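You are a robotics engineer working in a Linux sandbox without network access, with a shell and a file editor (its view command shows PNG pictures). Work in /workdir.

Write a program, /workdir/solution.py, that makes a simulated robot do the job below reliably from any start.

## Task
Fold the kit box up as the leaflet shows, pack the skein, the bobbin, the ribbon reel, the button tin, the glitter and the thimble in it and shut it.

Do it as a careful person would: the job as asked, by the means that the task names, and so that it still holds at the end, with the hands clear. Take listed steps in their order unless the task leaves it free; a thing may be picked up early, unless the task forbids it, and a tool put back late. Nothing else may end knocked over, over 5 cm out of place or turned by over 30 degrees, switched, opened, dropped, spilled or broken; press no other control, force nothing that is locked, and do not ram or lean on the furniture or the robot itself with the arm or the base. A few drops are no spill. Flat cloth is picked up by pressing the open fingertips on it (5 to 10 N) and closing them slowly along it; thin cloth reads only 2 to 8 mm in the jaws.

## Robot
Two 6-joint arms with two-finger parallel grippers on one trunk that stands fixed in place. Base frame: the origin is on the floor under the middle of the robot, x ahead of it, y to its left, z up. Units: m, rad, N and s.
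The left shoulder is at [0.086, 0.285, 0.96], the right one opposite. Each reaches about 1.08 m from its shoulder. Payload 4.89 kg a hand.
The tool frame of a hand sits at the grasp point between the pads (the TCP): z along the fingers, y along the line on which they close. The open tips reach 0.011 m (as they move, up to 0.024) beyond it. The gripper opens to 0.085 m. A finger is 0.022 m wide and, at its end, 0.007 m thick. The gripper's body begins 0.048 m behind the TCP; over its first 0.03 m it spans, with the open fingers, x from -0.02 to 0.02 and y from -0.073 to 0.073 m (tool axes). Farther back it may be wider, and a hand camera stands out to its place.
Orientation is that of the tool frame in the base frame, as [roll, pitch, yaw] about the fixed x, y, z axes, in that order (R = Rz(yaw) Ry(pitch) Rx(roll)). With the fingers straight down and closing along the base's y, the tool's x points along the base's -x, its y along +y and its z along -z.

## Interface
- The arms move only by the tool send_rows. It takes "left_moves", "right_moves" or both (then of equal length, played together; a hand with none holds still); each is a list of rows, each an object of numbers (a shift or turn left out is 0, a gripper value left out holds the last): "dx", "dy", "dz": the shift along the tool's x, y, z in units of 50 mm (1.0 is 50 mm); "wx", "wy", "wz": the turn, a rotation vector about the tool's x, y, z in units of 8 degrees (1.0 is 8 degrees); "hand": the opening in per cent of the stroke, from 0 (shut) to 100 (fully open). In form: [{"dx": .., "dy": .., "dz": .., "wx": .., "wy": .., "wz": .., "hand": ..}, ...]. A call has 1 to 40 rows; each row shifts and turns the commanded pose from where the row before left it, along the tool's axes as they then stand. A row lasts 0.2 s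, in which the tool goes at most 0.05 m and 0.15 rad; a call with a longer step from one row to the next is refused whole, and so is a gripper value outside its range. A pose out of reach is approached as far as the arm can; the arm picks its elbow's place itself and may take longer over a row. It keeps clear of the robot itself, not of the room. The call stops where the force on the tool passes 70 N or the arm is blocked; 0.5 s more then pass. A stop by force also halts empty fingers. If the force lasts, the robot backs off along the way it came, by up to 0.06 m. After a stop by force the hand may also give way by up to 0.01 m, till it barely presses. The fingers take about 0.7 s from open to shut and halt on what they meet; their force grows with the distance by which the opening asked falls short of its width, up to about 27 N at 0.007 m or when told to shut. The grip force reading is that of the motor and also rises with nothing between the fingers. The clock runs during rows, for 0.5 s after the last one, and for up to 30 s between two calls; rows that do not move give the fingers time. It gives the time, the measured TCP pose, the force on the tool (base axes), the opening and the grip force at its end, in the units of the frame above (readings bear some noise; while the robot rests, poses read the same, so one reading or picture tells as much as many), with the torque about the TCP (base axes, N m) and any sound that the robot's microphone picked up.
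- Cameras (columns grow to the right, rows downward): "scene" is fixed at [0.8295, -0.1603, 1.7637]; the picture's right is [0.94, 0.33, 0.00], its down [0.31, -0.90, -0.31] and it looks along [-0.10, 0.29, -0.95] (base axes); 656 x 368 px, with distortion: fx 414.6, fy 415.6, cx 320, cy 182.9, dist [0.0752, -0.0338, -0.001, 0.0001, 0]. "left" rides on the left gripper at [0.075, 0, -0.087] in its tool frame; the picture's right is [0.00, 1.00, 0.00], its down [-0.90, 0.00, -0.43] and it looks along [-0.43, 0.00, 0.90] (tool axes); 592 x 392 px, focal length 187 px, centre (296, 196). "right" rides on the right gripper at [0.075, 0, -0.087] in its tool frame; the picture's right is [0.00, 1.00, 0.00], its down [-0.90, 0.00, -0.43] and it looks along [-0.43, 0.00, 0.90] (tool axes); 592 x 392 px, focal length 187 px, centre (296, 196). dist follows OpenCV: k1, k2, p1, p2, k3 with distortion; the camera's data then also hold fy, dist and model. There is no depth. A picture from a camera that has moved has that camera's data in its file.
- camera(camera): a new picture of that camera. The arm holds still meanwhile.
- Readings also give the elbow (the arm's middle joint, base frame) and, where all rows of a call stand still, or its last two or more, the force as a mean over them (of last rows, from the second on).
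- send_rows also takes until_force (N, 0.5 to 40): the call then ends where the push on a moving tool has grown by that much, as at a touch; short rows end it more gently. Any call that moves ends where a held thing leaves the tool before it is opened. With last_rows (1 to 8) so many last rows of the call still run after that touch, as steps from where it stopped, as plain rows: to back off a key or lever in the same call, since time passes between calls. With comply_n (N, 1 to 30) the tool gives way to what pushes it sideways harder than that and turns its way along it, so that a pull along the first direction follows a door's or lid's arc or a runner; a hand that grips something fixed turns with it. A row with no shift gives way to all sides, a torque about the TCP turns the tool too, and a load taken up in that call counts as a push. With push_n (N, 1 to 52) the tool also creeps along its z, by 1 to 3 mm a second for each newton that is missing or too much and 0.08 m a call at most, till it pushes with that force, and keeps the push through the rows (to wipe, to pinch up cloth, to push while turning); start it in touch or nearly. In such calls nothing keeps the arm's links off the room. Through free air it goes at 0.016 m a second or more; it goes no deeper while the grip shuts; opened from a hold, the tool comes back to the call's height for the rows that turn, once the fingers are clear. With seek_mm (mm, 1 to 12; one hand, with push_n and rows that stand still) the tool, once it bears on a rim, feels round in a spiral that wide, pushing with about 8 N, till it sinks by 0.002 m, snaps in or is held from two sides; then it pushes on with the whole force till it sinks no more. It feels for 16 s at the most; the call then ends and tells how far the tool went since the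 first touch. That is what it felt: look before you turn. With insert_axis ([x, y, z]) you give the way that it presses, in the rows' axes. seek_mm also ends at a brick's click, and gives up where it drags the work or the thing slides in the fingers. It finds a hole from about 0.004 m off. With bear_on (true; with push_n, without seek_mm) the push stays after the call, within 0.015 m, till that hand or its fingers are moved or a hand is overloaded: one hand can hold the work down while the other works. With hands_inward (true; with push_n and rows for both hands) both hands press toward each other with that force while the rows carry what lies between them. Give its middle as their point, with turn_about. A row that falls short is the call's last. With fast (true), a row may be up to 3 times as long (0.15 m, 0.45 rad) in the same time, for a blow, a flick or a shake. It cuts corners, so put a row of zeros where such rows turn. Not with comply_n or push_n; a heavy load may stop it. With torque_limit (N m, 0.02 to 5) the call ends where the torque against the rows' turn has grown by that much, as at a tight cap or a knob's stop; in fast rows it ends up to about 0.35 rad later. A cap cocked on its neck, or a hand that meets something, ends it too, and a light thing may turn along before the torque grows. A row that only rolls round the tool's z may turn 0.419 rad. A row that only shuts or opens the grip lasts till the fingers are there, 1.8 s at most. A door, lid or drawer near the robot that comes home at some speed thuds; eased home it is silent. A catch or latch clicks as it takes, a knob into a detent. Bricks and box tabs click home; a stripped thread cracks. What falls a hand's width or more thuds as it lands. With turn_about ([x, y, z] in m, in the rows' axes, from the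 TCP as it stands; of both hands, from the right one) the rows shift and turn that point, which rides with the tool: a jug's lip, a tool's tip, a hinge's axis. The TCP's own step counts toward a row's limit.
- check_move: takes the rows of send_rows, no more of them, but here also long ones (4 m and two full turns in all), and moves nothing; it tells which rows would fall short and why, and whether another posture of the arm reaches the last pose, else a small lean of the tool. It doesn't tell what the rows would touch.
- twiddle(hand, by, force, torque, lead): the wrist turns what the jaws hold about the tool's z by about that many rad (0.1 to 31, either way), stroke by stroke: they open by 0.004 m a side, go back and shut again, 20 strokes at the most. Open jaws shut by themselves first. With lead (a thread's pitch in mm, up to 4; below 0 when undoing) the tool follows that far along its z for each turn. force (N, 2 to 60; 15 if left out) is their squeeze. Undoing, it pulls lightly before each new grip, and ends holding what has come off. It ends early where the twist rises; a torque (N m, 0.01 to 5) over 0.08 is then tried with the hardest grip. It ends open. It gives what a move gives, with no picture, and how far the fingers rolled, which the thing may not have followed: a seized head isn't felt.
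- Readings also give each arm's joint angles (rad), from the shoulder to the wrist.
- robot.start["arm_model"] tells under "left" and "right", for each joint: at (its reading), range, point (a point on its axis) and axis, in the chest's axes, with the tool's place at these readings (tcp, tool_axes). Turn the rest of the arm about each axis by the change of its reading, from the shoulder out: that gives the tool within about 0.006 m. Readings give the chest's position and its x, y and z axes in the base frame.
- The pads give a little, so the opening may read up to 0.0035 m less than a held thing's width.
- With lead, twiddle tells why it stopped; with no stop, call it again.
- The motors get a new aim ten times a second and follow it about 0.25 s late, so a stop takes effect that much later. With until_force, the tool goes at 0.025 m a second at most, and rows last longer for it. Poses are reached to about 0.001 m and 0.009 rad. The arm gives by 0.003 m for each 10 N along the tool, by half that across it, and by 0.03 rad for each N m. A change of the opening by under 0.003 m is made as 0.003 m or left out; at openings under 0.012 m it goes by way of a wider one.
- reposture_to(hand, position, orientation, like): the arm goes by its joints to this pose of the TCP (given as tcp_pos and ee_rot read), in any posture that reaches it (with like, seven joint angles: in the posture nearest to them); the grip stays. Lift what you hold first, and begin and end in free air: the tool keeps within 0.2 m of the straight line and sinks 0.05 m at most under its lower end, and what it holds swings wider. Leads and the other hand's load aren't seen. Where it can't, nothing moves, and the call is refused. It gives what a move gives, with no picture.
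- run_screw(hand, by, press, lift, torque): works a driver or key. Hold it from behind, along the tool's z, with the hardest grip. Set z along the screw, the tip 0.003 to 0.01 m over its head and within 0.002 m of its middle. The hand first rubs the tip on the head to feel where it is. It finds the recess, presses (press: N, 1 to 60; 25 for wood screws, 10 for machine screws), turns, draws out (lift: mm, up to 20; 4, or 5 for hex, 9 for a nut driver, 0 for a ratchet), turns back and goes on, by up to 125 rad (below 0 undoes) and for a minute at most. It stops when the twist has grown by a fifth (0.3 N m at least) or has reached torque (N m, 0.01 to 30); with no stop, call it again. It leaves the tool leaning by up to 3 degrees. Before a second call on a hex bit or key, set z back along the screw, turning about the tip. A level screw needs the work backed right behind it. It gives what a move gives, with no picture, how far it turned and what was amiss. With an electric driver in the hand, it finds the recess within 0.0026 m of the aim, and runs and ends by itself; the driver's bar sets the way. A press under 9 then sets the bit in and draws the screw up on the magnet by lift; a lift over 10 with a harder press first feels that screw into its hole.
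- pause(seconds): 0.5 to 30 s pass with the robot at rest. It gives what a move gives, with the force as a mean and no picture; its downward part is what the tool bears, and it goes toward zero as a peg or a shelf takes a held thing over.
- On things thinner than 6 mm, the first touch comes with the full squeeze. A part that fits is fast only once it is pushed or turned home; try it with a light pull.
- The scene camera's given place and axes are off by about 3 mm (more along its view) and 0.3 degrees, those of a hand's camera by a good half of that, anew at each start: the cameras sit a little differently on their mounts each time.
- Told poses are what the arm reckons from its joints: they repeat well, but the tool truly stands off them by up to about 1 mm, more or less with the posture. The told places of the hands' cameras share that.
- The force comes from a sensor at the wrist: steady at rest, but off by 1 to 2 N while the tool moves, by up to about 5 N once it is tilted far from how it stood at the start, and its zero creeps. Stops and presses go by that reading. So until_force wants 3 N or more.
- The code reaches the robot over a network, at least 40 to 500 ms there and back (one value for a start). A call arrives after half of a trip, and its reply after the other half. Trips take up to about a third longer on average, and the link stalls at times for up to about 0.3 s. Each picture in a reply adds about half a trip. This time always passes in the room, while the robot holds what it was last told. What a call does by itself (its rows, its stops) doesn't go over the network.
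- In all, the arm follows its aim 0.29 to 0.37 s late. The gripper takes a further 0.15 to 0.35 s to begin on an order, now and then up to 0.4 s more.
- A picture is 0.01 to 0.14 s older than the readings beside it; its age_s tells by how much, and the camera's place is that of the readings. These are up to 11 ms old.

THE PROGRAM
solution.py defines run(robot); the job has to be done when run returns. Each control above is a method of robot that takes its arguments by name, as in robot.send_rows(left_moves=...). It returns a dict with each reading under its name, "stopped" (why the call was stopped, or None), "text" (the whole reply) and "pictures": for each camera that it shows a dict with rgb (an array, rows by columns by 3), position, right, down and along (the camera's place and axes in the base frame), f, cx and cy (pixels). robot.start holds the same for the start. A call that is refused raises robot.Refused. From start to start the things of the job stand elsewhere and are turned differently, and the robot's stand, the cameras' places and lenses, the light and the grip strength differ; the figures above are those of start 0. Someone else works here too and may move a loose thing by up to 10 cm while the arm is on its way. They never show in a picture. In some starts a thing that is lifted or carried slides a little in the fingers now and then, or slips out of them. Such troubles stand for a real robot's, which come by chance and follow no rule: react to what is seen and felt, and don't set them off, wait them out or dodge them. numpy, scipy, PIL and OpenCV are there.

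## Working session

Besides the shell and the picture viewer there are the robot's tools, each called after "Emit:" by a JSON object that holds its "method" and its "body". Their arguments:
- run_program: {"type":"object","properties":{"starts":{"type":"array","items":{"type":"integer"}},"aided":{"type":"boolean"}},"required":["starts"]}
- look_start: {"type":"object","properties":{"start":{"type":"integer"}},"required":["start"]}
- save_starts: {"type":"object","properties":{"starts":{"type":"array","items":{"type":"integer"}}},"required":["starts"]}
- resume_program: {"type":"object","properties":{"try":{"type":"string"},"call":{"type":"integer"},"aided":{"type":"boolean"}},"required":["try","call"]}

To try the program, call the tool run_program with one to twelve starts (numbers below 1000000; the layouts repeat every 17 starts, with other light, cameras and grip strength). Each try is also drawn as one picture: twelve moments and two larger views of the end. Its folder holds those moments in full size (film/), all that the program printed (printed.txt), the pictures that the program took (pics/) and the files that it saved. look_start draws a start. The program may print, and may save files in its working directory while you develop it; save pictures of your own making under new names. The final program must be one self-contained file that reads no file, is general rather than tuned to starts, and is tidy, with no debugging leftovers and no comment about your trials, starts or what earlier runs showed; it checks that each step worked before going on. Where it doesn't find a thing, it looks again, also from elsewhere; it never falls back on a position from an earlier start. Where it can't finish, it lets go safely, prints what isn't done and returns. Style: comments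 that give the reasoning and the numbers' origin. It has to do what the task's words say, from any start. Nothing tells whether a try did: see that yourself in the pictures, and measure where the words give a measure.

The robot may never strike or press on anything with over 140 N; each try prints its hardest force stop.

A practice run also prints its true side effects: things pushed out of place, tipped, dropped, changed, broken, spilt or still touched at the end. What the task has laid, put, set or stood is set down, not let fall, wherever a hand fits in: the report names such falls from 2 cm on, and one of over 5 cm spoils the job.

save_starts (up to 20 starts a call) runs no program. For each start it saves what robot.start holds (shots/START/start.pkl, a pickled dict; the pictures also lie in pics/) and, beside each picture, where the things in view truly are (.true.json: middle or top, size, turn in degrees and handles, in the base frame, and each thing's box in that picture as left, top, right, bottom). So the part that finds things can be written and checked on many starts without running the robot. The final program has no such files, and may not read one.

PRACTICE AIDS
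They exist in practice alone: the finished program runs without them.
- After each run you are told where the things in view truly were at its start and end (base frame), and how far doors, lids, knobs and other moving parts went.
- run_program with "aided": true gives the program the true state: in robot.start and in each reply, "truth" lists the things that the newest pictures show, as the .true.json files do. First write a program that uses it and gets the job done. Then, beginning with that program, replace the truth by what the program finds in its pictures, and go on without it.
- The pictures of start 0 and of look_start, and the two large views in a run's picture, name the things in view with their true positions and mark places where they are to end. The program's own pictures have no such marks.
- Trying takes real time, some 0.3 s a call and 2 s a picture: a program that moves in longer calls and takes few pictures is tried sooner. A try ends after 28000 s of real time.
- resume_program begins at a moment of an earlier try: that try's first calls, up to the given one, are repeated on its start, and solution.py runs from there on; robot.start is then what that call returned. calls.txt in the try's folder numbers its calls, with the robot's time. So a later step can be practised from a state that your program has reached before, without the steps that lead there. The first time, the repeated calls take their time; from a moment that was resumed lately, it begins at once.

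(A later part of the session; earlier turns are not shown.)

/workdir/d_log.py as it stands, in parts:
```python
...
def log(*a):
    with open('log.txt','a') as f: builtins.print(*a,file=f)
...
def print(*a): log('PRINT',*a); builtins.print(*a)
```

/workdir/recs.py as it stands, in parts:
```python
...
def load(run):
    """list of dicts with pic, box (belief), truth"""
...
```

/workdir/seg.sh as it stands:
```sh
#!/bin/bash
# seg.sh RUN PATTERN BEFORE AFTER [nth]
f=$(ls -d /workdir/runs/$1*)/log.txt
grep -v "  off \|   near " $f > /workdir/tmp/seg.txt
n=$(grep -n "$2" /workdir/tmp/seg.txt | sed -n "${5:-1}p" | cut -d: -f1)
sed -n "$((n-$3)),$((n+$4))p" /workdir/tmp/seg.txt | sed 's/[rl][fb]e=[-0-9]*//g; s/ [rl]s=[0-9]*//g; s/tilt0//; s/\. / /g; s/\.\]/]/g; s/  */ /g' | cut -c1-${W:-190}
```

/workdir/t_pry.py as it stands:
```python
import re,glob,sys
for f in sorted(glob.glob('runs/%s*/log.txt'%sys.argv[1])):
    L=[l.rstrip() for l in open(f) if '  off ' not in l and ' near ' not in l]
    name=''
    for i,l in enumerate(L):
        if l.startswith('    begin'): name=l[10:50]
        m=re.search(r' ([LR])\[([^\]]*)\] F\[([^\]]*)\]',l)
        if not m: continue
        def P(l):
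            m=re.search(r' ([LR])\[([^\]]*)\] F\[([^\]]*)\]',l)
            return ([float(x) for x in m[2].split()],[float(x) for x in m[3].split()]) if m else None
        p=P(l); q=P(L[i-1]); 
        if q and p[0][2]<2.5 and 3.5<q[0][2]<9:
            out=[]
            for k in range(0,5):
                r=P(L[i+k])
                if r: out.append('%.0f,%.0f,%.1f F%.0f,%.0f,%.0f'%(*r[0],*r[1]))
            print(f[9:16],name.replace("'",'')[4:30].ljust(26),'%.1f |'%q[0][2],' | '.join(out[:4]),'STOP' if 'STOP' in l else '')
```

Emit:
{"method": "run_program", "body": {"starts": [6,7,9,10,11,12,13,14,15,16], "aided": true}}

```text
start 6: the program ran to its end; ended at 584 s after 291 calls; force stops 0; side effects: none; picture: runs/058_start6/film.png
truly, at the start (base frame, m): kit box middle [0.659, 0.279, 0.741], turned 79.0 degrees; skein middle [0.941, 0.251, 0.756], turned 96.0 degrees; kit box inside top [0.657, 0.28, 0.743], turned 79.0 degrees; bobbin middle [1.038, 0.133, 0.753], turned -95.0 degrees; ribbon reel middle [0.964, 0.362, 0.749], turned -119.0 degrees; button tin middle [0.842, 0.073, 0.75], turned 8.0 degrees; glitter middle [0.968, 0.151, 0.752], turned -113.0 degrees; thimble middle [0.864, 0.171, 0.751], turned 88.0 degrees; leaflet middle [0.718, 0.532, 0.873], turned -4.0 degrees; kit box right back ear middle [0.572, 0.416, 0.741], turned to 0.0 degrees (shut 90.0, open 0.0); kit box right side middle [0.681, 0.394, 0.741], turned to 0.0 degrees (shut 90.0, open 0.0); kit box right lid wing middle [0.461, 0.427, 0.741], turned to 0.0 degrees (shut 90.0, open 0.0); kit box back wall middle [0.549, 0.301, 0.741], turned to -0.0 degrees (shut 90.0, open 0.0); kit box left side middle [0.637, 0.164, 0.741], turned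 to 0.0 degrees (shut 90.0, open 0.0); kit box left front ear middle [0.747, 0.143, 0.741], turned to -0.0 degrees (shut 90.0, open 0.0); kit box lid middle [0.444, 0.321, 0.741], turned to 0.0 degrees (shut 90.0, open 0.0)
truly, at the end (base frame, m): kit box middle [0.628, 0.132, 0.742], turned 87.0 degrees; kit box inside top [0.627, 0.132, 0.743], turned 87.0 degrees; kit box right back ear middle [0.549, 0.199, 0.767], turned to 91.2 degrees (shut 90.0, open 0.0); kit box left back ear middle [0.543, 0.073, 0.767], turned to 91.7 degrees (shut 90.0, open 0.0); kit box lid flap middle [0.307, 0.149, 0.742], turned to 1.1 degrees (shut 90.0, open 0.0); kit box back wall middle [0.516, 0.138, 0.742], turned to -0.0 degrees (shut 90.0, open 0.0); kit box right lid wing middle [0.411, 0.229, 0.761], turned to 93.0 degrees (shut 90.0, open 0.0); kit box right side middle [0.633, 0.223, 0.767], turned to 90.2 degrees (shut 90.0, open 0.0); kit box lid middle [0.409, 0.143, 0.741], turned to 0.0 degrees (shut 90.0, open 0.0); kit box left lid wing middle [0.402, 0.057, 0.761], turned to 91.7 degrees (shut 90.0, open 0.0); kit box left side middle [0.624, 0.041, 0.767], turned to 90.2 degrees (shut 90.0, open 0.0); kit box inner wall middle [0.708, 0.128, 0.767], turned to 86.0 degrees (shut 90.0, open 0.0); leaflet middle [0.718, 0.532, 0.873], turned -4.0 degrees
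truly, parts that move: kit box right back ear turns from 90 (shut) to 0 (open) degrees: 0 at the start, -75.4 to 160.4 on the way, 91.2 at the end; kit box right side turns from 90 (shut) to 0 (open) degrees: 0 at the start, 0 to 160 on the way, 90.2 at the end; kit box right lid wing turns from 90 (shut) to 0 (open) degrees: 0 at the start, 0 to 160 on the way, 93 at the end; kit box back wall turns from 90 (shut) to 0 (open) degrees: -0 at the start, -0.2 to 0.2 on the way, -0 at the end; kit box left side turns from 90 (shut) to 0 (open) degrees: 0 at the start, 0 to 159.5 on the way, 90.2 at the end; kit box left front ear turns from 90 (shut) to 0 (open) degrees: -0 at the start, -73.9 to 160.8 on the way, 89.6 at the end; kit box lid turns from 90 (shut) to 0 (open) degrees: 0 at the start, -0.1 to 7.7 on the way, 0 at the end; kit box front wall turns from 90 (shut) to 0 (open) degrees: -0 at the start, -0 to 90.6 on the way, 89.5 at the end
The flap is 51 degrees short
The flap is 52 degrees short
The flap is 51 degrees short
The flap is 51 degrees short
Stopped: the flap could not be folded.  Not done: fold the flap, fold the back wall, pack the skein, pack the bobbin, pack the ribbon reel, pack the button tin, pack the glitter, pack the thimble, count the contents, shut the lid.

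start 7: the program ran to its end; ended at 898 s after 397 calls; force stops 0; side effects: none; picture: runs/058_start7/film.png
truly, at the start (base frame, m): kit box middle [0.685, -0.117, 0.741], turned 59.0 degrees; skein middle [0.975, -0.299, 0.756], turned -117.0 degrees; kit box inside top [0.683, -0.116, 0.743], turned 59.0 degrees; bobbin middle [0.86, -0.395, 0.753], turned 58.0 degrees; ribbon reel middle [0.866, -0.483, 0.749], turned -41.0 degrees; button tin middle [0.908, -0.24, 0.75], turned 10.0 degrees; glitter middle [0.737, -0.417, 0.752], turned -128.0 degrees; thimble middle [0.852, -0.547, 0.751], turned 102.0 degrees; kit box right back ear middle [0.648, 0.041, 0.741], turned to 0.0 degrees (shut 90.0, open 0.0); kit box back wall middle [0.588, -0.06, 0.741], turned to -0.0 degrees (shut 90.0, open 0.0); kit box right side middle [0.744, -0.016, 0.741], turned to 0.0 degrees (shut 90.0, open 0.0); kit box right lid wing middle [0.547, 0.088, 0.741], turned to 0.0 degrees (shut 90.0, open 0.0); kit box lid middle [0.496, -0.005, 0.741], turned to 0.0 degrees (shut 90.0, open 0.0); leaflet middle [0.92, 0.065, 0.873], turned -43.0 degrees; kit box left back ear middle [0.529, -0.161, 0.741], turned to 0.0 degrees (shut 90.0, open 0.0); kit box right front ear middle [0.841, -0.073, 0.741], turned to -0.0 degrees (shut 90.0, open 0.0)
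truly, at the end (base frame, m): kit box inside top [0.641, 0.0, 0.743], turned 59.0 degrees; kit box wall top middle [0.714, -0.043, 0.792], turned to 92.6 degrees (shut 90.0, open 0.0); kit box lid middle [0.636, 0.003, 0.791], turned to 93.0 degrees (shut 90.0, open 0.0); kit box inner wall middle [0.711, -0.041, 0.767], turned to 86.6 degrees (shut 90.0, open 0.0); kit box front wall middle [0.717, -0.045, 0.767], turned to 89.5 degrees (shut 90.0, open 0.0); kit box right lid wing middle [0.683, 0.076, 0.771], turned to 90.2 degrees (shut 90.0, open 0.0); kit box right side middle [0.689, 0.078, 0.767], turned to 89.6 degrees (shut 90.0, open 0.0); kit box left lid wing middle [0.595, -0.072, 0.771], turned to 93.1 degrees (shut 90.0, open 0.0); kit box left side middle [0.595, -0.079, 0.767], turned to 90.2 degrees (shut 90.0, open 0.0); kit box back wall middle [0.567, 0.044, 0.767], turned to 87.8 degrees (shut 90.0, open 0.0); leaflet middle [0.92, 0.065, 0.873], turned -43.0 degrees
truly, parts that move: kit box right back ear turns from 90 (shut) to 0 (open) degrees: 0 at the start, -72.9 to 161.8 on the way, 91.8 at the end; kit box back wall turns from 90 (shut) to 0 (open) degrees: -0 at the start, -0.1 to 90.5 on the way, 87.8 at the end; kit box right side turns from 90 (shut) to 0 (open) degrees: 0 at the start, 0 to 159.2 on the way, 89.6 at the end; kit box right lid wing turns from 90 (shut) to 0 (open) degrees: 0 at the start, 0 to 156.1 on the way, 90.2 at the end; kit box lid turns from 90 (shut) to 0 (open) degrees: 0 at the start, -0.6 to 93 on the way, 93 at the end; kit box left back ear turns from 90 (shut) to 0 (open) degrees: 0 at the start, -72.3 to 161.2 on the way, 92.2 at the end; kit box right front ear turns from 90 (shut) to 0 (open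) degrees: -0 at the start, -72.9 to 160.9 on the way, 89.6 at the end; kit box lid flap turns from 90 (shut) to 0 (open) degrees: 0 at the start, 0 to 120.9 on the way, 86.8 at the end
The box is folded, packed and shut.

start 9: the program ran to its end; ended at 788 s after 420 calls; force stops 0; side effects: none; picture: runs/058_start9/film.png
truly, at the start (base frame, m): kit box middle [0.608, 0.242, 0.741], turned 91.0 degrees; skein middle [0.902, 0.384, 0.756], turned -80.0 degrees; kit box inside top [0.606, 0.242, 0.743], turned 91.0 degrees; bobbin middle [0.948, 0.273, 0.753], turned -152.0 degrees; ribbon reel middle [0.874, 0.151, 0.749], turned 65.0 degrees; button tin middle [0.948, 0.181, 0.75], turned 18.0 degrees; glitter middle [1.005, 0.353, 0.752], turned 11.0 degrees; thimble middle [1.046, 0.108, 0.751], turned -93.0 degrees; leaflet middle [0.737, 0.572, 0.873], turned 8.0 degrees; kit box right side middle [0.606, 0.36, 0.741], turned to 0.0 degrees (shut 90.0, open 0.0); kit box right back ear middle [0.495, 0.358, 0.741], turned to 0.0 degrees (shut 90.0, open 0.0); kit box right front ear middle [0.719, 0.361, 0.741], turned to -0.0 degrees (shut 90.0, open 0.0); kit box right lid wing middle [0.384, 0.346, 0.741], turned to 0.0 degrees (shut 90.0, open 0.0); kit box back wall middle [0.496, 0.241, 0.741], turned to -0.0 degrees (shut 90.0, open 0.0); kit box front wall middle [0.72, 0.244, 0.741], turned to -0.0 degrees (shut 90.0, open 0.0); kit box left back ear middle [0.497, 0.124, 0.741], turned to 0.0 degrees (shut 90.0, open 0.0)
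truly, at the end (base frame, m): kit box inside top [0.553, 0.201, 0.743], turned 131.0 degrees; kit box wall top middle [0.616, 0.257, 0.792], turned to 91.8 degrees (shut 90.0, open 0.0); kit box lid middle [0.549, 0.197, 0.792], turned to 92.6 degrees (shut 90.0, open 0.0); kit box inner wall middle [0.614, 0.254, 0.767], turned to 87.3 degrees (shut 90.0, open 0.0); kit box front wall middle [0.619, 0.259, 0.767], turned to 89.4 degrees (shut 90.0, open 0.0); kit box right lid wing middle [0.494, 0.264, 0.772], turned to 91.6 degrees (shut 90.0, open 0.0); kit box right side middle [0.493, 0.27, 0.767], turned to 89.4 degrees (shut 90.0, open 0.0); kit box left lid wing middle [0.609, 0.134, 0.772], turned to 90.1 degrees (shut 90.0, open 0.0); kit box left side middle [0.614, 0.133, 0.767], turned to 90.1 degrees (shut 90.0, open 0.0); kit box back wall middle [0.488, 0.144, 0.767], turned to 87.6 degrees (shut 90.0, open 0.0); leaflet middle [0.737, 0.572, 0.873], turned 8.0 degrees
truly, parts that move: kit box right side turns from 90 (shut) to 0 (open) degrees: 0 at the start, 0 to 158.2 on the way, 89.4 at the end; kit box right back ear turns from 90 (shut) to 0 (open) degrees: 0 at the start, -69.8 to 160.8 on the way, 90.2 at the end; kit box right front ear turns from 90 (shut) to 0 (open) degrees: -0 at the start, -69.8 to 161.6 on the way, 89.6 at the end; kit box right lid wing turns from 90 (shut) to 0 (open) degrees: 0 at the start, 0 to 158 on the way, 91.6 at the end; kit box back wall turns from 90 (shut) to 0 (open) degrees: -0 at the start, -0.1 to 90.5 on the way, 87.6 at the end; kit box front wall turns from 90 (shut) to 0 (open) degrees: -0 at the start, -0.1 to 90.6 on the way, 89.4 at the end; kit box left back ear turns from 90 (shut) to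 0 (open) degrees: 0 at the start, -72.4 to 160.1 on the way, 90.3 at the end; kit box left side turns from 90 (shut) to 0 (open) degrees: 0 at the start, 0 to 159.1 on the way, 90.1 at the end
The glitter gave trouble: the left jaws read 0 mm, not 10 to 54.0
The box is folded, packed and shut.

start 10: the program ran to its end; ended at 790 s after 405 calls; force stops 0; side effects: kit reel broken; picture: runs/058_start10/film.png
truly, at the start (base frame, m): kit box middle [0.677, -0.132, 0.741], turned 79.0 degrees; skein middle [0.633, -0.366, 0.756], turned -123.0 degrees; kit box inside top [0.676, -0.132, 0.743], turned 79.0 degrees; bobbin middle [0.836, -0.344, 0.753], turned 66.0 degrees; ribbon reel middle [0.896, -0.304, 0.749], turned -27.0 degrees; button tin middle [0.89, -0.545, 0.75], turned -62.0 degrees; glitter middle [0.951, -0.265, 0.752], turned 12.0 degrees; thimble middle [1.037, -0.368, 0.751], turned 68.0 degrees; kit box right back ear middle [0.591, 0.005, 0.741], turned to 0.0 degrees (shut 90.0, open 0.0); kit box right lid wing middle [0.48, 0.016, 0.741], turned to 0.0 degrees (shut 90.0, open 0.0); kit box back wall middle [0.567, -0.11, 0.741], turned to -0.0 degrees (shut 90.0, open 0.0); kit box lid middle [0.462, -0.089, 0.741], turned to 0.0 degrees (shut 90.0, open 0.0); kit box right side middle [0.7, -0.017, 0.741], turned to 0.0 degrees (shut 90.0, open 0.0); kit box left back ear middle [0.545, -0.225, 0.741], turned to 0.0 degrees (shut 90.0, open 0.0); kit box left side middle [0.654, -0.247, 0.741], turned to 0.0 degrees (shut 90.0, open 0.0); kit box left lid wing middle [0.438, -0.193, 0.741], turned to 0.0 degrees (shut 90.0, open 0.0)
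truly, at the end (base frame, m): kit box inside top [0.645, -0.001, 0.743], turned 58.0 degrees; kit box wall top middle [0.718, -0.046, 0.792], turned to 91.8 degrees (shut 90.0, open 0.0); kit box lid middle [0.641, 0.001, 0.793], turned to 91.8 degrees (shut 90.0, open 0.0); kit box lid flap middle [0.711, -0.042, 0.773], turned to 87.8 degrees (shut 90.0, open 0.0); kit box inner wall middle [0.715, -0.044, 0.767], turned to 87.4 degrees (shut 90.0, open 0.0); kit box front wall middle [0.721, -0.048, 0.767], turned to 89.4 degrees (shut 90.0, open 0.0); kit box right lid wing middle [0.689, 0.073, 0.773], turned to 91.5 degrees (shut 90.0, open 0.0); kit box right side middle [0.695, 0.075, 0.767], turned to 90.2 degrees (shut 90.0, open 0.0); kit box left lid wing middle [0.598, -0.074, 0.773], turned to 90.0 degrees (shut 90.0, open 0.0); kit box left side middle [0.598, -0.08, 0.767], turned to 89.8 degrees (shut 90.0, open 0.0); kit box back wall middle [0.572, 0.044, 0.767], turned to 87.7 degrees (shut 90.0, open 0.0); leaflet middle [1.032, -0.046, 0.873], turned -39.0 degrees
truly, parts that move: kit box right back ear turns from 90 (shut) to 0 (open) degrees: 0 at the start, -74.3 to 160.7 on the way, 91.5 at the end; kit box right lid wing turns from 90 (shut) to 0 (open) degrees: 0 at the start, 0 to 157.8 on the way, 91.5 at the end; kit box back wall turns from 90 (shut) to 0 (open) degrees: -0 at the start, -0.1 to 90.5 on the way, 87.7 at the end; kit box lid turns from 90 (shut) to 0 (open) degrees: 0 at the start, -0.5 to 91.8 on the way, 91.8 at the end; kit box right side turns from 90 (shut) to 0 (open) degrees: 0 at the start, 0 to 159.7 on the way, 90.2 at the end; kit box left back ear turns from 90 (shut) to 0 (open) degrees: 0 at the start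, -73.2 to 161 on the way, 91.3 at the end; kit box left side turns from 90 (shut) to 0 (open) degrees: 0 at the start, 0 to 159.3 on the way, 89.8 at the end; kit box left lid wing turns from 90 (shut) to 0 (open) degrees: 0 at the start, 0 to 156.4 on the way, 90 at the end
The right wing is 78 degrees short
The box is folded, packed and shut.

start 11: the program ran to its end; ended at 866 s after 454 calls; force stops 0; side effects: none; picture: runs/058_start11/film.png
truly, at the start (base frame, m): kit box middle [0.549, 0.365, 0.741], turned 101.0 degrees; skein middle [0.895, 0.345, 0.756], turned 115.0 degrees; kit box inside top [0.548, 0.364, 0.743], turned 101.0 degrees; bobbin middle [0.79, 0.295, 0.753], turned -52.0 degrees; ribbon reel middle [0.892, 0.237, 0.749], turned -12.0 degrees; button tin middle [0.799, 0.21, 0.75], turned -106.0 degrees; glitter middle [0.895, 0.527, 0.752], turned 159.0 degrees; thimble middle [0.915, 0.421, 0.751], turned -44.0 degrees; kit box right back ear middle [0.417, 0.457, 0.741], turned to 0.0 degrees (shut 90.0, open 0.0); kit box back wall middle [0.439, 0.343, 0.741], turned to -0.0 degrees (shut 90.0, open 0.0); kit box right side middle [0.526, 0.48, 0.741], turned to 0.0 degrees (shut 90.0, open 0.0); kit box right lid wing middle [0.31, 0.426, 0.741], turned to 0.0 degrees (shut 90.0, open 0.0); kit box lid middle [0.334, 0.322, 0.741], turned to 0.0 degrees (shut 90.0, open 0.0); kit box left back ear middle [0.463, 0.228, 0.741], turned to 0.0 degrees (shut 90.0, open 0.0); kit box right front ear middle [0.637, 0.502, 0.741], turned to -0.0 degrees (shut 90.0, open 0.0); kit box left side middle [0.572, 0.25, 0.741], turned to 0.0 degrees (shut 90.0, open 0.0)
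truly, at the end (base frame, m): kit box inside top [0.495, 0.355, 0.743], turned 142.0 degrees; kit box wall top middle [0.547, 0.423, 0.792], turned to 91.4 degrees (shut 90.0, open 0.0); kit box lid middle [0.492, 0.351, 0.792], turned to 92.6 degrees (shut 90.0, open 0.0); kit box inner wall middle [0.545, 0.42, 0.767], turned to 87.8 degrees (shut 90.0, open 0.0); kit box front wall middle [0.549, 0.425, 0.767], turned to 89.4 degrees (shut 90.0, open 0.0); kit box right lid wing middle [0.425, 0.407, 0.772], turned to 90.4 degrees (shut 90.0, open 0.0); kit box right side middle [0.424, 0.413, 0.767], turned to 89.6 degrees (shut 90.0, open 0.0); kit box left lid wing middle [0.563, 0.3, 0.772], turned to 89.2 degrees (shut 90.0, open 0.0); kit box left side middle [0.568, 0.301, 0.767], turned to 90.6 degrees (shut 90.0, open 0.0); kit box back wall middle [0.443, 0.287, 0.767], turned to 87.6 degrees (shut 90.0, open 0.0); leaflet middle [0.618, 0.68, 0.873], turned 0.0 degrees
truly, parts that move: kit box right back ear turns from 90 (shut) to 0 (open) degrees: 0 at the start, -75.3 to 162.6 on the way, 90.3 at the end; kit box back wall turns from 90 (shut) to 0 (open) degrees: -0 at the start, -0.3 to 90.5 on the way, 87.6 at the end; kit box right side turns from 90 (shut) to 0 (open) degrees: 0 at the start, 0 to 160 on the way, 89.6 at the end; kit box right lid wing turns from 90 (shut) to 0 (open) degrees: 0 at the start, 0 to 157.5 on the way, 90.4 at the end; kit box lid turns from 90 (shut) to 0 (open) degrees: 0 at the start, -0.5 to 92.6 on the way, 92.6 at the end; kit box left back ear turns from 90 (shut) to 0 (open) degrees: 0 at the start, -72.3 to 159.9 on the way, 90.5 at the end; kit box right front ear turns from 90 (shut) to 0 (open) degrees: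 -0 at the start, -75.4 to 160.5 on the way, 89.6 at the end; kit box left side turns from 90 (shut) to 0 (open) degrees: 0 at the start, 0 to 159 on the way, 90.6 at the end
The flap is 52 degrees short
The flap is 49 degrees short
The box is folded, packed and shut.

start 12: the program ran to its end; ended at 835 s after 399 calls; force stops 0; side effects: none; picture: runs/058_start12/film.png
truly, at the start (base frame, m): kit box middle [0.639, 0.273, 0.741], turned 97.0 degrees; skein middle [0.944, 0.317, 0.756], turned 153.0 degrees; kit box inside top [0.637, 0.273, 0.743], turned 97.0 degrees; bobbin middle [1.065, 0.251, 0.753], turned -111.0 degrees; ribbon reel middle [1.036, 0.171, 0.749], turned 72.0 degrees; button tin middle [0.778, 0.1, 0.75], turned -179.0 degrees; glitter middle [0.946, 0.144, 0.752], turned -22.0 degrees; thimble middle [0.848, 0.173, 0.751], turned -30.0 degrees; kit box right back ear middle [0.514, 0.376, 0.741], turned to 0.0 degrees (shut 90.0, open 0.0); kit box right side middle [0.625, 0.389, 0.741], turned to 0.0 degrees (shut 90.0, open 0.0); kit box back wall middle [0.527, 0.26, 0.741], turned to -0.0 degrees (shut 90.0, open 0.0); kit box right lid wing middle [0.405, 0.353, 0.741], turned to 0.0 degrees (shut 90.0, open 0.0); kit box right front ear middle [0.737, 0.402, 0.741], turned to -0.0 degrees (shut 90.0, open 0.0); kit box lid middle [0.421, 0.247, 0.741], turned to 0.0 degrees (shut 90.0, open 0.0); leaflet middle [0.747, 0.59, 0.873], turned 11.0 degrees; kit box front wall middle [0.75, 0.286, 0.741], turned to -0.0 degrees (shut 90.0, open 0.0)
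truly, at the end (base frame, m): kit box inside top [0.553, 0.2, 0.743], turned 131.0 degrees; kit box wall top middle [0.618, 0.256, 0.792], turned to 91.8 degrees (shut 90.0, open 0.0); kit box lid middle [0.55, 0.197, 0.792], turned to 92.7 degrees (shut 90.0, open 0.0); kit box inner wall middle [0.615, 0.253, 0.767], turned to 87.4 degrees (shut 90.0, open 0.0); kit box front wall middle [0.62, 0.258, 0.767], turned to 89.4 degrees (shut 90.0, open 0.0); kit box right lid wing middle [0.496, 0.264, 0.772], turned to 93.0 degrees (shut 90.0, open 0.0); kit box right side middle [0.495, 0.271, 0.767], turned to 89.7 degrees (shut 90.0, open 0.0); kit box left lid wing middle [0.609, 0.133, 0.772], turned to 89.2 degrees (shut 90.0, open 0.0); kit box left side middle [0.614, 0.132, 0.767], turned to 90.2 degrees (shut 90.0, open 0.0); kit box back wall middle [0.488, 0.144, 0.767], turned to 87.8 degrees (shut 90.0, open 0.0); leaflet middle [0.747, 0.59, 0.873], turned 11.0 degrees
truly, parts that move: kit box right back ear turns from 90 (shut) to 0 (open) degrees: 0 at the start, -75.8 to 160.5 on the way, 91.9 at the end; kit box right side turns from 90 (shut) to 0 (open) degrees: 0 at the start, 0 to 160.1 on the way, 89.7 at the end; kit box back wall turns from 90 (shut) to 0 (open) degrees: -0 at the start, -0.2 to 90.5 on the way, 87.8 at the end; kit box right lid wing turns from 90 (shut) to 0 (open) degrees: 0 at the start, 0 to 159.9 on the way, 93 at the end; kit box right front ear turns from 90 (shut) to 0 (open) degrees: -0 at the start, -75.9 to 159.9 on the way, 89.6 at the end; kit box lid turns from 90 (shut) to 0 (open) degrees: 0 at the start, -0.5 to 92.7 on the way, 92.7 at the end; kit box front wall turns from 90 (shut) to 0 (open) degrees: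 -0 at the start, -0.1 to 90.6 on the way, 89.4 at the end; kit box wall top turns from 90 (shut) to 0 (open) degrees: -0 at the start, -0 to 95.3 on the way, 91.8 at the end
The box is folded, packed and shut.

start 13: the program ran to its end; ended at 884 s after 389 calls; force stops 0; side effects: kit reel broken; picture: runs/058_start13/film.png
truly, at the start (base frame, m): kit box middle [0.631, -0.159, 0.741], turned 12.0 degrees; skein middle [1.062, -0.369, 0.756], turned 163.0 degrees; kit box inside top [0.631, -0.157, 0.743], turned 12.0 degrees; bobbin middle [0.964, -0.472, 0.753], turned 48.0 degrees; ribbon reel middle [0.89, -0.294, 0.749], turned -4.0 degrees; button tin middle [0.827, -0.423, 0.75], turned -144.0 degrees; glitter middle [0.931, -0.394, 0.752], turned 66.0 degrees; thimble middle [0.855, -0.537, 0.751], turned 63.0 degrees; kit box lid middle [0.586, 0.056, 0.741], turned to 0.0 degrees (shut 90.0, open 0.0); kit box left lid wing middle [0.48, 0.037, 0.741], turned to 0.0 degrees (shut 90.0, open 0.0); kit box back wall middle [0.608, -0.049, 0.741], turned to -0.0 degrees (shut 90.0, open 0.0); kit box lid flap middle [0.564, 0.156, 0.741], turned to 0.0 degrees (shut 90.0, open 0.0); kit box right lid wing middle [0.689, 0.081, 0.741], turned to 0.0 degrees (shut 90.0, open 0.0); kit box left back ear middle [0.494, -0.074, 0.741], turned to 0.0 degrees (shut 90.0, open 0.0); kit box left front ear middle [0.54, -0.293, 0.741], turned to -0.0 degrees (shut 90.0, open 0.0); kit box right back ear middle [0.722, -0.025, 0.741], turned to 0.0 degrees (shut 90.0, open 0.0)
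truly, at the end (base frame, m): kit box inside top [0.644, 0.0, 0.743], turned 58.0 degrees; kit box wall top middle [0.716, -0.045, 0.792], turned to 91.3 degrees (shut 90.0, open 0.0); kit box lid middle [0.64, 0.003, 0.792], turned to 92.4 degrees (shut 90.0, open 0.0); kit box inner wall middle [0.713, -0.043, 0.767], turned to 87.9 degrees (shut 90.0, open 0.0); kit box front wall middle [0.719, -0.047, 0.767], turned to 89.4 degrees (shut 90.0, open 0.0); kit box right lid wing middle [0.689, 0.075, 0.772], turned to 89.5 degrees (shut 90.0, open 0.0); kit box right side middle [0.695, 0.077, 0.767], turned to 89.5 degrees (shut 90.0, open 0.0); kit box left lid wing middle [0.596, -0.071, 0.772], turned to 92.8 degrees (shut 90.0, open 0.0); kit box left side middle [0.597, -0.078, 0.767], turned to 90.3 degrees (shut 90.0, open 0.0); kit box back wall middle [0.572, 0.046, 0.767], turned to 87.8 degrees (shut 90.0, open 0.0); leaflet middle [0.988, -0.034, 0.873], turned -49.0 degrees
truly, parts that move: kit box lid turns from 90 (shut) to 0 (open) degrees: 0 at the start, -0.6 to 92.4 on the way, 92.4 at the end; kit box left lid wing turns from 90 (shut) to 0 (open) degrees: 0 at the start, 0 to 159.2 on the way, 92.8 at the end; kit box back wall turns from 90 (shut) to 0 (open) degrees: -0 at the start, -0.1 to 90.6 on the way, 87.8 at the end; kit box lid flap turns from 90 (shut) to 0 (open) degrees: 0 at the start, 0 to 122.3 on the way, 87.3 at the end; kit box right lid wing turns from 90 (shut) to 0 (open) degrees: 0 at the start, 0 to 155.8 on the way, 89.5 at the end; kit box left back ear turns from 90 (shut) to 0 (open) degrees: 0 at the start, -73.1 to 162.8 on the way, 92.1 at the end; kit box left front ear turns from 90 (shut) to 0 (open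) degrees: -0 at the start, -73.1 to 160.8 on the way, 89.6 at the end; kit box right back ear turns from 90 (shut) to 0 (open) degrees: 0 at the start, -74 to 162.3 on the way, 91.6 at the end
The box is folded, packed and shut.

start 14: the program ran to its end; ended at 795 s after 409 calls; force stops 0; side effects: none; picture: runs/058_start14/film.png
truly, at the start (base frame, m): kit box middle [0.65, 0.323, 0.741], turned 85.0 degrees; skein middle [0.996, 0.185, 0.756], turned 154.0 degrees; kit box inside top [0.649, 0.323, 0.743], turned 85.0 degrees; bobbin middle [0.906, 0.214, 0.753], turned 67.0 degrees; ribbon reel middle [0.813, 0.187, 0.749], turned -46.0 degrees; button tin middle [0.955, 0.419, 0.75], turned 135.0 degrees; glitter middle [0.963, 0.277, 0.752], turned -27.0 degrees; thimble middle [0.877, 0.165, 0.751], turned 134.0 degrees; kit box right lid wing middle [0.437, 0.447, 0.741], turned to 0.0 degrees (shut 90.0, open 0.0); kit box lid middle [0.432, 0.34, 0.741], turned to 0.0 degrees (shut 90.0, open 0.0); kit box right back ear middle [0.548, 0.449, 0.741], turned to 0.0 degrees (shut 90.0, open 0.0); kit box back wall middle [0.538, 0.332, 0.741], turned to -0.0 degrees (shut 90.0, open 0.0); leaflet middle [0.613, 0.632, 0.873], turned -11.0 degrees; kit box lid flap middle [0.33, 0.349, 0.741], turned to 0.0 degrees (shut 90.0, open 0.0); kit box left lid wing middle [0.42, 0.234, 0.741], turned to 0.0 degrees (shut 90.0, open 0.0); kit box right side middle [0.659, 0.44, 0.741], turned to 0.0 degrees (shut 90.0, open 0.0)
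truly, at the end (base frame, m): kit box inside top [0.524, 0.304, 0.743], turned 142.0 degrees; kit box wall top middle [0.577, 0.372, 0.793], turned to 90.0 degrees (shut 90.0, open 0.0); kit box lid middle [0.521, 0.3, 0.793], turned to 91.8 degrees (shut 90.0, open 0.0); kit box inner wall middle [0.574, 0.369, 0.767], turned to 89.2 degrees (shut 90.0, open 0.0); kit box front wall middle [0.579, 0.374, 0.767], turned to 89.4 degrees (shut 90.0, open 0.0); kit box right lid wing middle [0.455, 0.356, 0.774], turned to 90.6 degrees (shut 90.0, open 0.0); kit box right side middle [0.453, 0.362, 0.767], turned to 89.8 degrees (shut 90.0, open 0.0); kit box left lid wing middle [0.592, 0.249, 0.774], turned to 89.1 degrees (shut 90.0, open 0.0); kit box left side middle [0.598, 0.25, 0.767], turned to 90.1 degrees (shut 90.0, open 0.0); kit box back wall middle [0.472, 0.236, 0.767], turned to 87.5 degrees (shut 90.0, open 0.0); leaflet middle [0.613, 0.632, 0.873], turned -11.0 degrees
truly, parts that move: kit box right lid wing turns from 90 (shut) to 0 (open) degrees: 0 at the start, 0 to 160.4 on the way, 90.6 at the end; kit box lid turns from 90 (shut) to 0 (open) degrees: 0 at the start, -0.6 to 91.8 on the way, 91.8 at the end; kit box right back ear turns from 90 (shut) to 0 (open) degrees: 0 at the start, -75.2 to 161.4 on the way, 90 at the end; kit box back wall turns from 90 (shut) to 0 (open) degrees: -0 at the start, -0.1 to 90.5 on the way, 87.5 at the end; kit box lid flap turns from 90 (shut) to 0 (open) degrees: 0 at the start, 0 to 124.5 on the way, 87.8 at the end; kit box left lid wing turns from 90 (shut) to 0 (open) degrees: 0 at the start, 0 to 154.2 on the way, 89.1 at the end; kit box right side turns from 90 (shut) to 0 (open) degrees: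 0 at the start, 0 to 160 on the way, 89.8 at the end; kit box front wall turns from 90 (shut) to 0 (open) degrees: -0 at the start, -0.1 to 90.5 on the way, 89.4 at the end
The box is folded, packed and shut.

start 15: the program ran to its end; ended at 554 s after 292 calls; force stops 0; side effects: none; picture: runs/058_start15/film.png
truly, at the start (base frame, m): kit box middle [0.655, 0.314, 0.741], turned 97.0 degrees; skein middle [0.968, 0.383, 0.756], turned -89.0 degrees; kit box inside top [0.653, 0.313, 0.743], turned 97.0 degrees; bobbin middle [0.866, 0.207, 0.753], turned 50.0 degrees; ribbon reel middle [0.9, 0.395, 0.749], turned -80.0 degrees; button tin middle [1.01, 0.157, 0.75], turned -26.0 degrees; glitter middle [0.871, 0.084, 0.752], turned 115.0 degrees; thimble middle [0.995, 0.098, 0.751], turned -123.0 degrees; leaflet middle [0.789, 0.584, 0.873], turned 5.0 degrees; kit box right side middle [0.642, 0.43, 0.741], turned to 0.0 degrees (shut 90.0, open 0.0); kit box left back ear middle [0.557, 0.185, 0.741], turned to 0.0 degrees (shut 90.0, open 0.0); kit box right back ear middle [0.531, 0.417, 0.741], turned to 0.0 degrees (shut 90.0, open 0.0); kit box right front ear middle [0.754, 0.443, 0.741], turned to -0.0 degrees (shut 90.0, open 0.0); kit box left lid wing middle [0.446, 0.182, 0.741], turned to 0.0 degrees (shut 90.0, open 0.0); kit box left side middle [0.668, 0.197, 0.741], turned to 0.0 degrees (shut 90.0, open 0.0); kit box back wall middle [0.544, 0.301, 0.741], turned to -0.0 degrees (shut 90.0, open 0.0)
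truly, at the end (base frame, m): kit box middle [0.615, 0.155, 0.742], turned 89.0 degrees; skein middle [0.968, 0.383, 0.756], turned -89.0 degrees; kit box inside top [0.613, 0.155, 0.743], turned 89.0 degrees; bobbin middle [0.866, 0.207, 0.753], turned 50.0 degrees; ribbon reel middle [0.9, 0.395, 0.749], turned -80.0 degrees; button tin middle [1.01, 0.157, 0.75], turned -26.0 degrees; glitter middle [0.871, 0.084, 0.752], turned 115.0 degrees; thimble middle [0.995, 0.098, 0.751], turned -123.0 degrees; kit box right back ear middle [0.534, 0.219, 0.767], turned to 92.4 degrees (shut 90.0, open 0.0); kit box left back ear middle [0.532, 0.093, 0.767], turned to 91.9 degrees (shut 90.0, open 0.0); kit box lid flap middle [0.293, 0.158, 0.742], turned to 1.2 degrees (shut 90.0, open 0.0); kit box back wall middle [0.503, 0.156, 0.742], turned to -0.0 degrees (shut 90.0, open 0.0); kit box right lid wing middle [0.393, 0.244, 0.761], turned to 90.9 degrees (shut 90.0, open 0.0); kit box right side middle [0.616, 0.246, 0.767], turned to 90.2 degrees (shut 90.0, open 0.0); kit box lid middle [0.396, 0.157, 0.741], turned to 0.0 degrees (shut 90.0, open 0.0); kit box left lid wing middle [0.392, 0.07, 0.761], turned to 90.4 degrees (shut 90.0, open 0.0)
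truly, parts that move: kit box right side turns from 90 (shut) to 0 (open) degrees: 0 at the start, 0 to 159.5 on the way, 90.2 at the end; kit box left back ear turns from 90 (shut) to 0 (open) degrees: 0 at the start, -72.8 to 161.7 on the way, 91.9 at the end; kit box right back ear turns from 90 (shut) to 0 (open) degrees: 0 at the start, -73.9 to 162.2 on the way, 92.4 at the end; kit box right front ear turns from 90 (shut) to 0 (open) degrees: -0 at the start, -73.9 to 162.5 on the way, 89.6 at the end; kit box left lid wing turns from 90 (shut) to 0 (open) degrees: 0 at the start, -0.2 to 156 on the way, 90.4 at the end; kit box left side turns from 90 (shut) to 0 (open) degrees: 0 at the start, 0 to 159.2 on the way, 90.2 at the end; kit box back wall turns from 90 (shut) to 0 (open) degrees: -0 at the start, -0.3 to 0.2 on the way, -0 at the end; kit box right lid wing turns from 90 (shut) to 0 (open) degrees: 0 at the start, 0 to 156.7 on the way, 90.9 at the end
The flap is 51 degrees short
The flap is 51 degrees short
The flap is 51 degrees short
The flap is 51 degrees short
Stopped: the flap could not be folded.  Not done: fold the flap, fold the back wall, pack the skein, pack the bobbin, pack the ribbon reel, pack the button tin, pack the glitter, pack the thimble, count the contents, shut the lid.

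start 16: the program ran to its end; ended at 756 s after 393 calls; force stops 0; side effects: kit reel broken; picture: runs/058_start16/film.png
truly, at the start (base frame, m): kit box middle [0.617, 0.22, 0.741], turned 117.0 degrees; skein middle [0.99, 0.381, 0.756], turned 103.0 degrees; kit box inside top [0.615, 0.219, 0.743], turned 117.0 degrees; bobbin middle [0.831, 0.401, 0.753], turned 69.0 degrees; ribbon reel middle [1.043, 0.114, 0.749], turned 134.0 degrees; button tin middle [0.893, 0.241, 0.75], turned -65.0 degrees; glitter middle [0.905, 0.427, 0.752], turned -152.0 degrees; thimble middle [0.836, 0.118, 0.751], turned -77.0 degrees; leaflet middle [0.645, 0.545, 0.873], turned -1.0 degrees; kit box left back ear middle [0.571, 0.065, 0.741], turned to 0.0 degrees (shut 90.0, open 0.0); kit box left lid wing middle [0.468, 0.023, 0.741], turned to 0.0 degrees (shut 90.0, open 0.0); kit box right side middle [0.563, 0.324, 0.741], turned to 0.0 degrees (shut 90.0, open 0.0); kit box right back ear middle [0.464, 0.272, 0.741], turned to 0.0 degrees (shut 90.0, open 0.0); kit box right front ear middle [0.662, 0.376, 0.741], turned to -0.0 degrees (shut 90.0, open 0.0); kit box left side middle [0.671, 0.116, 0.741], turned to 0.0 degrees (shut 90.0, open 0.0); kit box right lid wing middle [0.37, 0.212, 0.741], turned to 0.0 degrees (shut 90.0, open 0.0)
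truly, at the end (base frame, m): kit box inside top [0.636, 0.227, 0.743], turned 118.0 degrees; kit box wall top middle [0.711, 0.267, 0.792], turned to 91.8 degrees (shut 90.0, open 0.0); kit box lid middle [0.631, 0.224, 0.793], turned to 92.2 degrees (shut 90.0, open 0.0); kit box inner wall middle [0.708, 0.265, 0.767], turned to 87.4 degrees (shut 90.0, open 0.0); kit box front wall middle [0.714, 0.268, 0.767], turned to 89.4 degrees (shut 90.0, open 0.0); kit box right lid wing middle [0.594, 0.303, 0.773], turned to 89.4 degrees (shut 90.0, open 0.0); kit box right side middle [0.595, 0.309, 0.767], turned to 90.0 degrees (shut 90.0, open 0.0); kit box left lid wing middle [0.674, 0.15, 0.773], turned to 92.2 degrees (shut 90.0, open 0.0); kit box left side middle [0.68, 0.147, 0.767], turned to 90.0 degrees (shut 90.0, open 0.0); kit box back wall middle [0.56, 0.187, 0.767], turned to 87.7 degrees (shut 90.0, open 0.0); leaflet middle [0.645, 0.545, 0.873], turned -1.0 degrees
truly, parts that move: kit box left back ear turns from 90 (shut) to 0 (open) degrees: 0 at the start, -73.1 to 160.2 on the way, 91.1 at the end; kit box left lid wing turns from 90 (shut) to 0 (open) degrees: 0 at the start, 0 to 159.1 on the way, 92.2 at the end; kit box right side turns from 90 (shut) to 0 (open) degrees: 0 at the start, 0 to 159.8 on the way, 90 at the end; kit box right back ear turns from 90 (shut) to 0 (open) degrees: 0 at the start, -74.8 to 163.2 on the way, 91 at the end; kit box right front ear turns from 90 (shut) to 0 (open) degrees: -0 at the start, -74.9 to 158.3 on the way, 89.6 at the end; kit box left side turns from 90 (shut) to 0 (open) degrees: 0 at the start, 0 to 159.3 on the way, 90 at the end; kit box right lid wing turns from 90 (shut) to 0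 (open) degrees: 0 at the start, 0 to 158.6 on the way, 89.4 at the end; kit box lid turns from 90 (shut) to 0 (open) degrees: -0 at the start, -0.5 to 92.2 on the way, 92.2 at the end
The left side is 76 degrees short
The box is folded, packed and shut.
```

```bash
cd /workdir; python t_pry.py 058 | grep  "flap\|16/.*left side\|10/.*right wing" | cut -c1-160; python t_front.py 058 | cut -c1-200
```

```text
start10 bend [left, flap, 0, 0, 0, 5.5 | -360,-1,0.5 F-1,3,12 | -354,-0,0.7 F-2,-0,0 | -351,-0,0.5 F-14,0,1 | -338,-0,31.2 F-17,3,10 
start11 bend [left, flap, -20, 0,  7.4 | -362,20,0.5 F-2,-2,13 | -355,20,2.2 F0,0,0 | -352,21,2.3 F-13,3,2 | -351,21,2.1 F-15,2,3 
start11 bend [left, flap, -20, 0,  7.4 | -362,21,0.5 F-0,-0,12 | -356,21,2.2 F-0,0,0 | -351,21,1.9 F-13,4,0 | -350,21,2.0 F-15,4,0 
start11 bend [left, flap, -20, 0,  7.0 | -361,21,0.6 F-0,-1,12 | -355,21,1.9 F-1,-0,-0 | -351,22,1.2 F-14,2,1 | -350,22,1.6 F-15,1,1 
start12 bend [right, flap, 20, 0,  5.3 | -362,-20,-4.7 F0,0,0 | -356,-19,-1.5 F-0,-0,-0 | -352,-20,-2.1 F-11,-0,1 | -350,-20,-2.1 F-14,-1,1 
start13 bend [left, flap, 0, 0, 0, 6.2 | -362,1,0.3 F-2,2,11 | -355,1,0.5 F-1,-0,-0 | -351,2,0.8 F-14,1,2 | -351,2,0.8 F-15,-0,2 
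start14 bend [left, flap, -20, 0,  5.0 | -362,20,-0.1 F-4,-4,15 | -355,20,0.6 F-1,-0,-0 | -352,20,0.8 F-16,1,3 | -339,20,30.1 F-18,1,11 
start15 bend [right, flap, 0, 180, 5.3 | -362,0,0.2 F-2,-4,10 | -355,-0,0.4 F-0,1,0 | -351,-0,0.5 F-13,0,2 | -350,-0,0.5 F-14,-0,2 
start15 bend [right, flap, 0, 180, 5.7 | -361,0,-0.0 F-1,-3,9 | -355,-0,0.2 F-2,-1,3 | -351,0,0.5 F-13,-0,4 | -351,0,0.5 F-15,-2,4 
start15 bend [right, flap, 0, 180, 5.6 | -361,0,-0.1 F-1,-2,9 | -355,-0,0.3 F-2,0,2 | -351,0,0.3 F-14,-1,4 | -342,-1,26.9 F-23,-1,2 
start15 bend [right, flap, 0, 180, 4.7 | -361,-0,0.2 F-0,-3,12 | -354,-0,0.6 F-1,-0,-0 | -351,0,0.3 F-13,-1,1 | -350,0,0.3 F-14,-1,1 
start16 bend [right, flap, 0, 0, 0 4.1 | -361,1,0.0 F-3,-2,13 | -355,1,0.2 F-3,-2,4 | -352,1,0.2 F-19,-3,8 | -339,1,29.9 F-20,-2,13 
start6/ bend [right, flap, 0, 180, 4.8 | -362,-0,0.2 F-3,-5,13 | -355,0,0.7 F-0,-1,0 | -352,0,0.6 F-12,-0,1 | -351,-0,0.4 F-14,-0,1 
start6/ bend [right, flap, 0, 180, 4.6 | -362,-0,0.2 F-3,-5,13 | -355,-0,0.6 F-0,0,1 | -352,-0,0.4 F-12,1,2 | -351,-0,0.4 F-14,0,2 
start6/ bend [right, flap, 0, 180, 4.2 | -362,0,0.3 F0,-3,12 | -356,0,0.6 F-2,-0,2 | -352,-0,0.3 F-14,-0,4 | -351,-0,0.2 F-16,-0,5 
start6/ bend [right, flap, 0, 180, 3.6 | -360,-0,0.1 F-0,-3,14 | -354,0,0.3 F-0,0,0 | -351,0,0.3 F-13,-0,1 | -350,0,0.4 F-16,-1,4 
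start7/ bend [left, flap, 0, 0, 0, 6.4 | -363,-0,-0.2 F-3,2,8 | -356,0,-0.0 F0,0,-0 | -352,0,0.4 F-12,-0,2 | -352,1,0.3 F-14,1,3 
start9/ bend [left, flap, 0, 0, 0, 4.4 | -361,-1,-0.8 F-4,1,14 | -355,-0,0.4 F0,-0,-1 | -351,0,0.3 F-13,-1,2 | -350,0,0.4 F-15,2,4 
058_start10 raise_front ['right', 1] l iron 83,57.6 F13 hold 98,52.3 F25,22 click*2 Fmax 22  true@[-2.3  0.6] 0.0     fw=90 wt=92 iw=87
058_start11 raise_front ['left', -1] l iron 83,57.5 F12 click*2 iron 88,54.6 F29 Fmax 24  true@[-0.3 -1.4] 0.1     fw=90 wt=92 iw=87
058_start12 raise_front ['left', -1] l iron 83,58.1 F11 hold 98,51.9 F24,23 click*2 Fmax 21  true@[-0.9 -2.5] -0.3     fw=89 wt=92 iw=87
058_start13 raise_front ['right', 1] l iron 83,57.4 F12 click*2 hold 96,52.9 F15,28 Fmax 20  true@[-1.1  0.4] -0.3     fw=89 wt=92 iw=88
058_start14 raise_front ['left', -1] l iron 84,57.8 F12 hold 96,52.1 F23,22 click*2 Fmax 25  true@[-0.7 -2.4] -0.4     fw=89 wt=90 iw=89
058_start15 raise_front ['left', -1] l iron 82,57.4 F8 hold 97,52.5 F22,26 click*2 Fmax 29  true@[-0.4 -2.9] -0.5      fw=90 wt=92 iw=87
058_start16 raise_front ['left', -1] l iron 84,57.1 F12 hold 95,52.5 F20,24 click*2 Fmax 20  true@[-0.5 -2.6] -0.3     fw=89 wt=92 iw=87
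058_start6/ raise_front ['left', -1] l iron 82,57.2 F11 click*2 Fmax 28  true@[ 0.2 -2.3] -0.4     fw=90 wt=93 iw=86
058_start7/ raise_front ['right', 1] l iron 84,57.7 F10 hold 97,52.0 F25,25 click*2 Fmax 23  true@[-1.4 -0.6] -0.3     fw=90 wt=93 iw=86
058_start9/ raise_front ['left', -1] l iron 83,56.6 F11 click*2 iron 88,54.5 F27 Fmax 31  true@[ 2.  -2.2] -0.4     fw=89 wt=92 iw=87
```

```bash
cd /workdir && cat > t_reel.py <<'E'
import glob,pickle,re,sys
import numpy as np
for d in sorted(glob.glob('runs/05[468]*')):
    L=[l.rstrip() for l in open(d+'/log.txt')]
    a=[i for i,l in enumerate(L) if l.startswith('===== pack the bobbin')]; b=[i for i,l in enumerate(L) if l.startswith('===== pack the ribbon')]
    if not b: continue
    n0,n1=int(L[a[0]].split()[-1]),int(L[b[0]].split()[-1])
    rec=pickle.load(open(d+'/rec.pkl','rb')); out=[]
    for r in rec:
        if n0<r['n']<=n1:
            for s in ('left','right'):
                if 0.03<r[s+'_width']<0.05: out.append('%s w%.1f g%.0f'%(s[0],r[s+'_width']*1000,r[s+'_grip_force']))
    g=[r[s+'_grip_force'] for r in rec for s in ('left','right') if r[s+'_width']<0.001]
    print(d[5:],out[1::2],'shut force %.0f'%np.median(g),[l[-90:] for l in L[a[0]:b[0]] if 'heard' in l or 'PRINT' in l])
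E
python t_reel.py; ./seg.sh 058_start10 "pack the bobbin" 0 28 | cut -c1-120
```

```text
054_start2 ['l w44.9 g26', 'l w44.9 g26', 'l w44.9 g26', 'r w42.0 g0'] shut force 19 []
054_start3 ['l w44.9 g21', 'l w44.9 g21', 'r w42.0 g0', 'r w42.0 g0', 'r w42.0 g0', 'r w42.0 g0', 'r w42.0 g0', 'r w42.0 g0'] shut force 18 [' The ribbon reel gave trouble: stopped in row 15 (left hand): the held thing left the tool']
054_start5 ['r w44.8 g24'] shut force 19 []
056_start0 ['l w44.8 g27', 'l w44.8 g27', 'l w44.8 g26', 'r w42.0 g0'] shut force 16 []
056_start1 ['l w44.8 g24', 'l w44.8 g24', 'l w44.8 g23', 'r w42.0 g0'] shut force 18 []
056_start4 ['l w44.8 g21', 'l w44.8 g21', 'l w44.8 g21', 'r w42.2 g0'] shut force 17 []
056_start8 ['l w44.9 g22'] shut force 18 []
058_start10 ['r w39.2 g39'] shut force 36 ["295 t587 R[ 231.4 -131.8    0.3] F[ 0. -0.  3.] w39  ['heard: crack']"]
058_start11 ['l w42.0 g32', 'l w42.0 g32'] shut force 28 []
058_start12 ['l w44.9 g29', 'l w44.9 g29', 'l w44.9 g29', 'r w42.0 g0'] shut force 23 []
058_start13 ['l w42.0 g0', 'l w42.0 g0', 'l w42.0 g0', 'l w42.0 g0'] shut force 32 [".6  194.4] F[-1. -6. -2.] w42 R[ 302.  -170.1    0.8] F[-1.  0.  3.] w40  ['heard: crack']"]
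058_start14 ['l w43.2 g30', 'l w43.2 g30'] shut force 28 []
058_start16 ['l w40.5 g36'] shut force 32 ["295 t580 L[ 321.6 -287.     5.7] F[-1. -0.  2.] w40  ['heard: crack']"]
058_start7 ['l w42.0 g0', 'l w42.0 g0', 'l w42.0 g0', 'l w42.0 g0'] shut force 26 []
058_start9 ['l w44.5 g26', 'l w44.5 g26', 'l w44.5 g26', 'r w42.0 g0'] shut force 22 []
===== pack the bobbin call 289
 begin 0.6 fetch ['right', 'ribbon reel', '', ''] least 41 
290 t580 R[ 231.1 -131.5 74.8] F[-0 -0 0] w72 
291 pic right true@[-0.1 0.9] 0.0 fw=90 wt=92 iw=87 lw=92
 begin 0.6 fetch ['right', 'ribbon reel', '', ''] least 41 
292 t581 R[ 231.8 -132 74.2] F[-0 -0 -0] w72 
293 t582 R[ 231.9 -132 42.1] F[ 1 -0 1] w72 
294 t585 R[ 231.6 -131.8 -0.2] F[ 0 -0 0] w72 
295 t587 R[ 231.4 -131.8 0.3] F[ 0 -0 3] w39 ['heard: crack']
296 pic left true@[-0.1 0.9] 0.0 fw=90 wt=92 iw=87 lw=92
297 pic right true@[-0.1 0.9] 0.0 fw=90 wt=92 iw=87 lw=92
 locate 2 True ['258/305'] est@[ 690.7 -136.4 739.6] -10.2 fw=90 wt=90 iw=90 bw=33 lid=2 flap=73 rw=94 lw=90 | true@[-0.
 begin 0.4 deliver ['right', ''] least 41 
298 t592 R[ -6.4 -52.3 63.5] F[ 1 -0 0] w39 
 TRUE ribbon reel [ 675 -187 813] inbox [ -6.5 -52.6 73.4] yaw 52.0 tilt 0
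299 pic right true@[-0.1 2.4] 0.2 fw=90 wt=92 iw=87 bw=34
 locate 1 True ['149/185'] est@[ 691.1 -133.9 739.6] -10.1 fw=90 wt=90 iw=90 bw=32 lid=2 flap=73 rw=90 lw=90 | true@[-0.
300 t593 R[ -6.2 -52.3 63.7] F[ 1 -1 -0] w39 
301 t595 R[ -6 -52.5 47.6] F[1 1 0] w39 
302 t598 R[ -6.1 -52.3 3.4] F[1 0 1] w39 STOP stopped in row 10 (right hand): the force on the tool changed by as much a
303 t599 R[ -6.2 -52.3 3.4] F[1 0 0] w54 
304 t601 R[ -6.4 -52.4 88.1] F[ 1 0 -0] w54 
 begin 0.1 look_from ['right', ''] least 85 
305 t603 R[-14.7 -3.9 161.3] F[ 0 -0 0] w85 
 TRUE ribbon reel [ 676 -185 752] inbox [ -6 -53 12.4] yaw 53.0 tilt 0
306 pic right true@[-0.1 -0.1] 0.1 fw=90 wt=92 iw=87 bw=34
 found ribbon reel [ 676.9 -185 ] tip 0 yaw 80 inbox [ -5 -52.8] err 1
===== pack the ribbon reel call 306
 begin 1.1 fetch ['right', 'button tin', '', ''] least 21 
```

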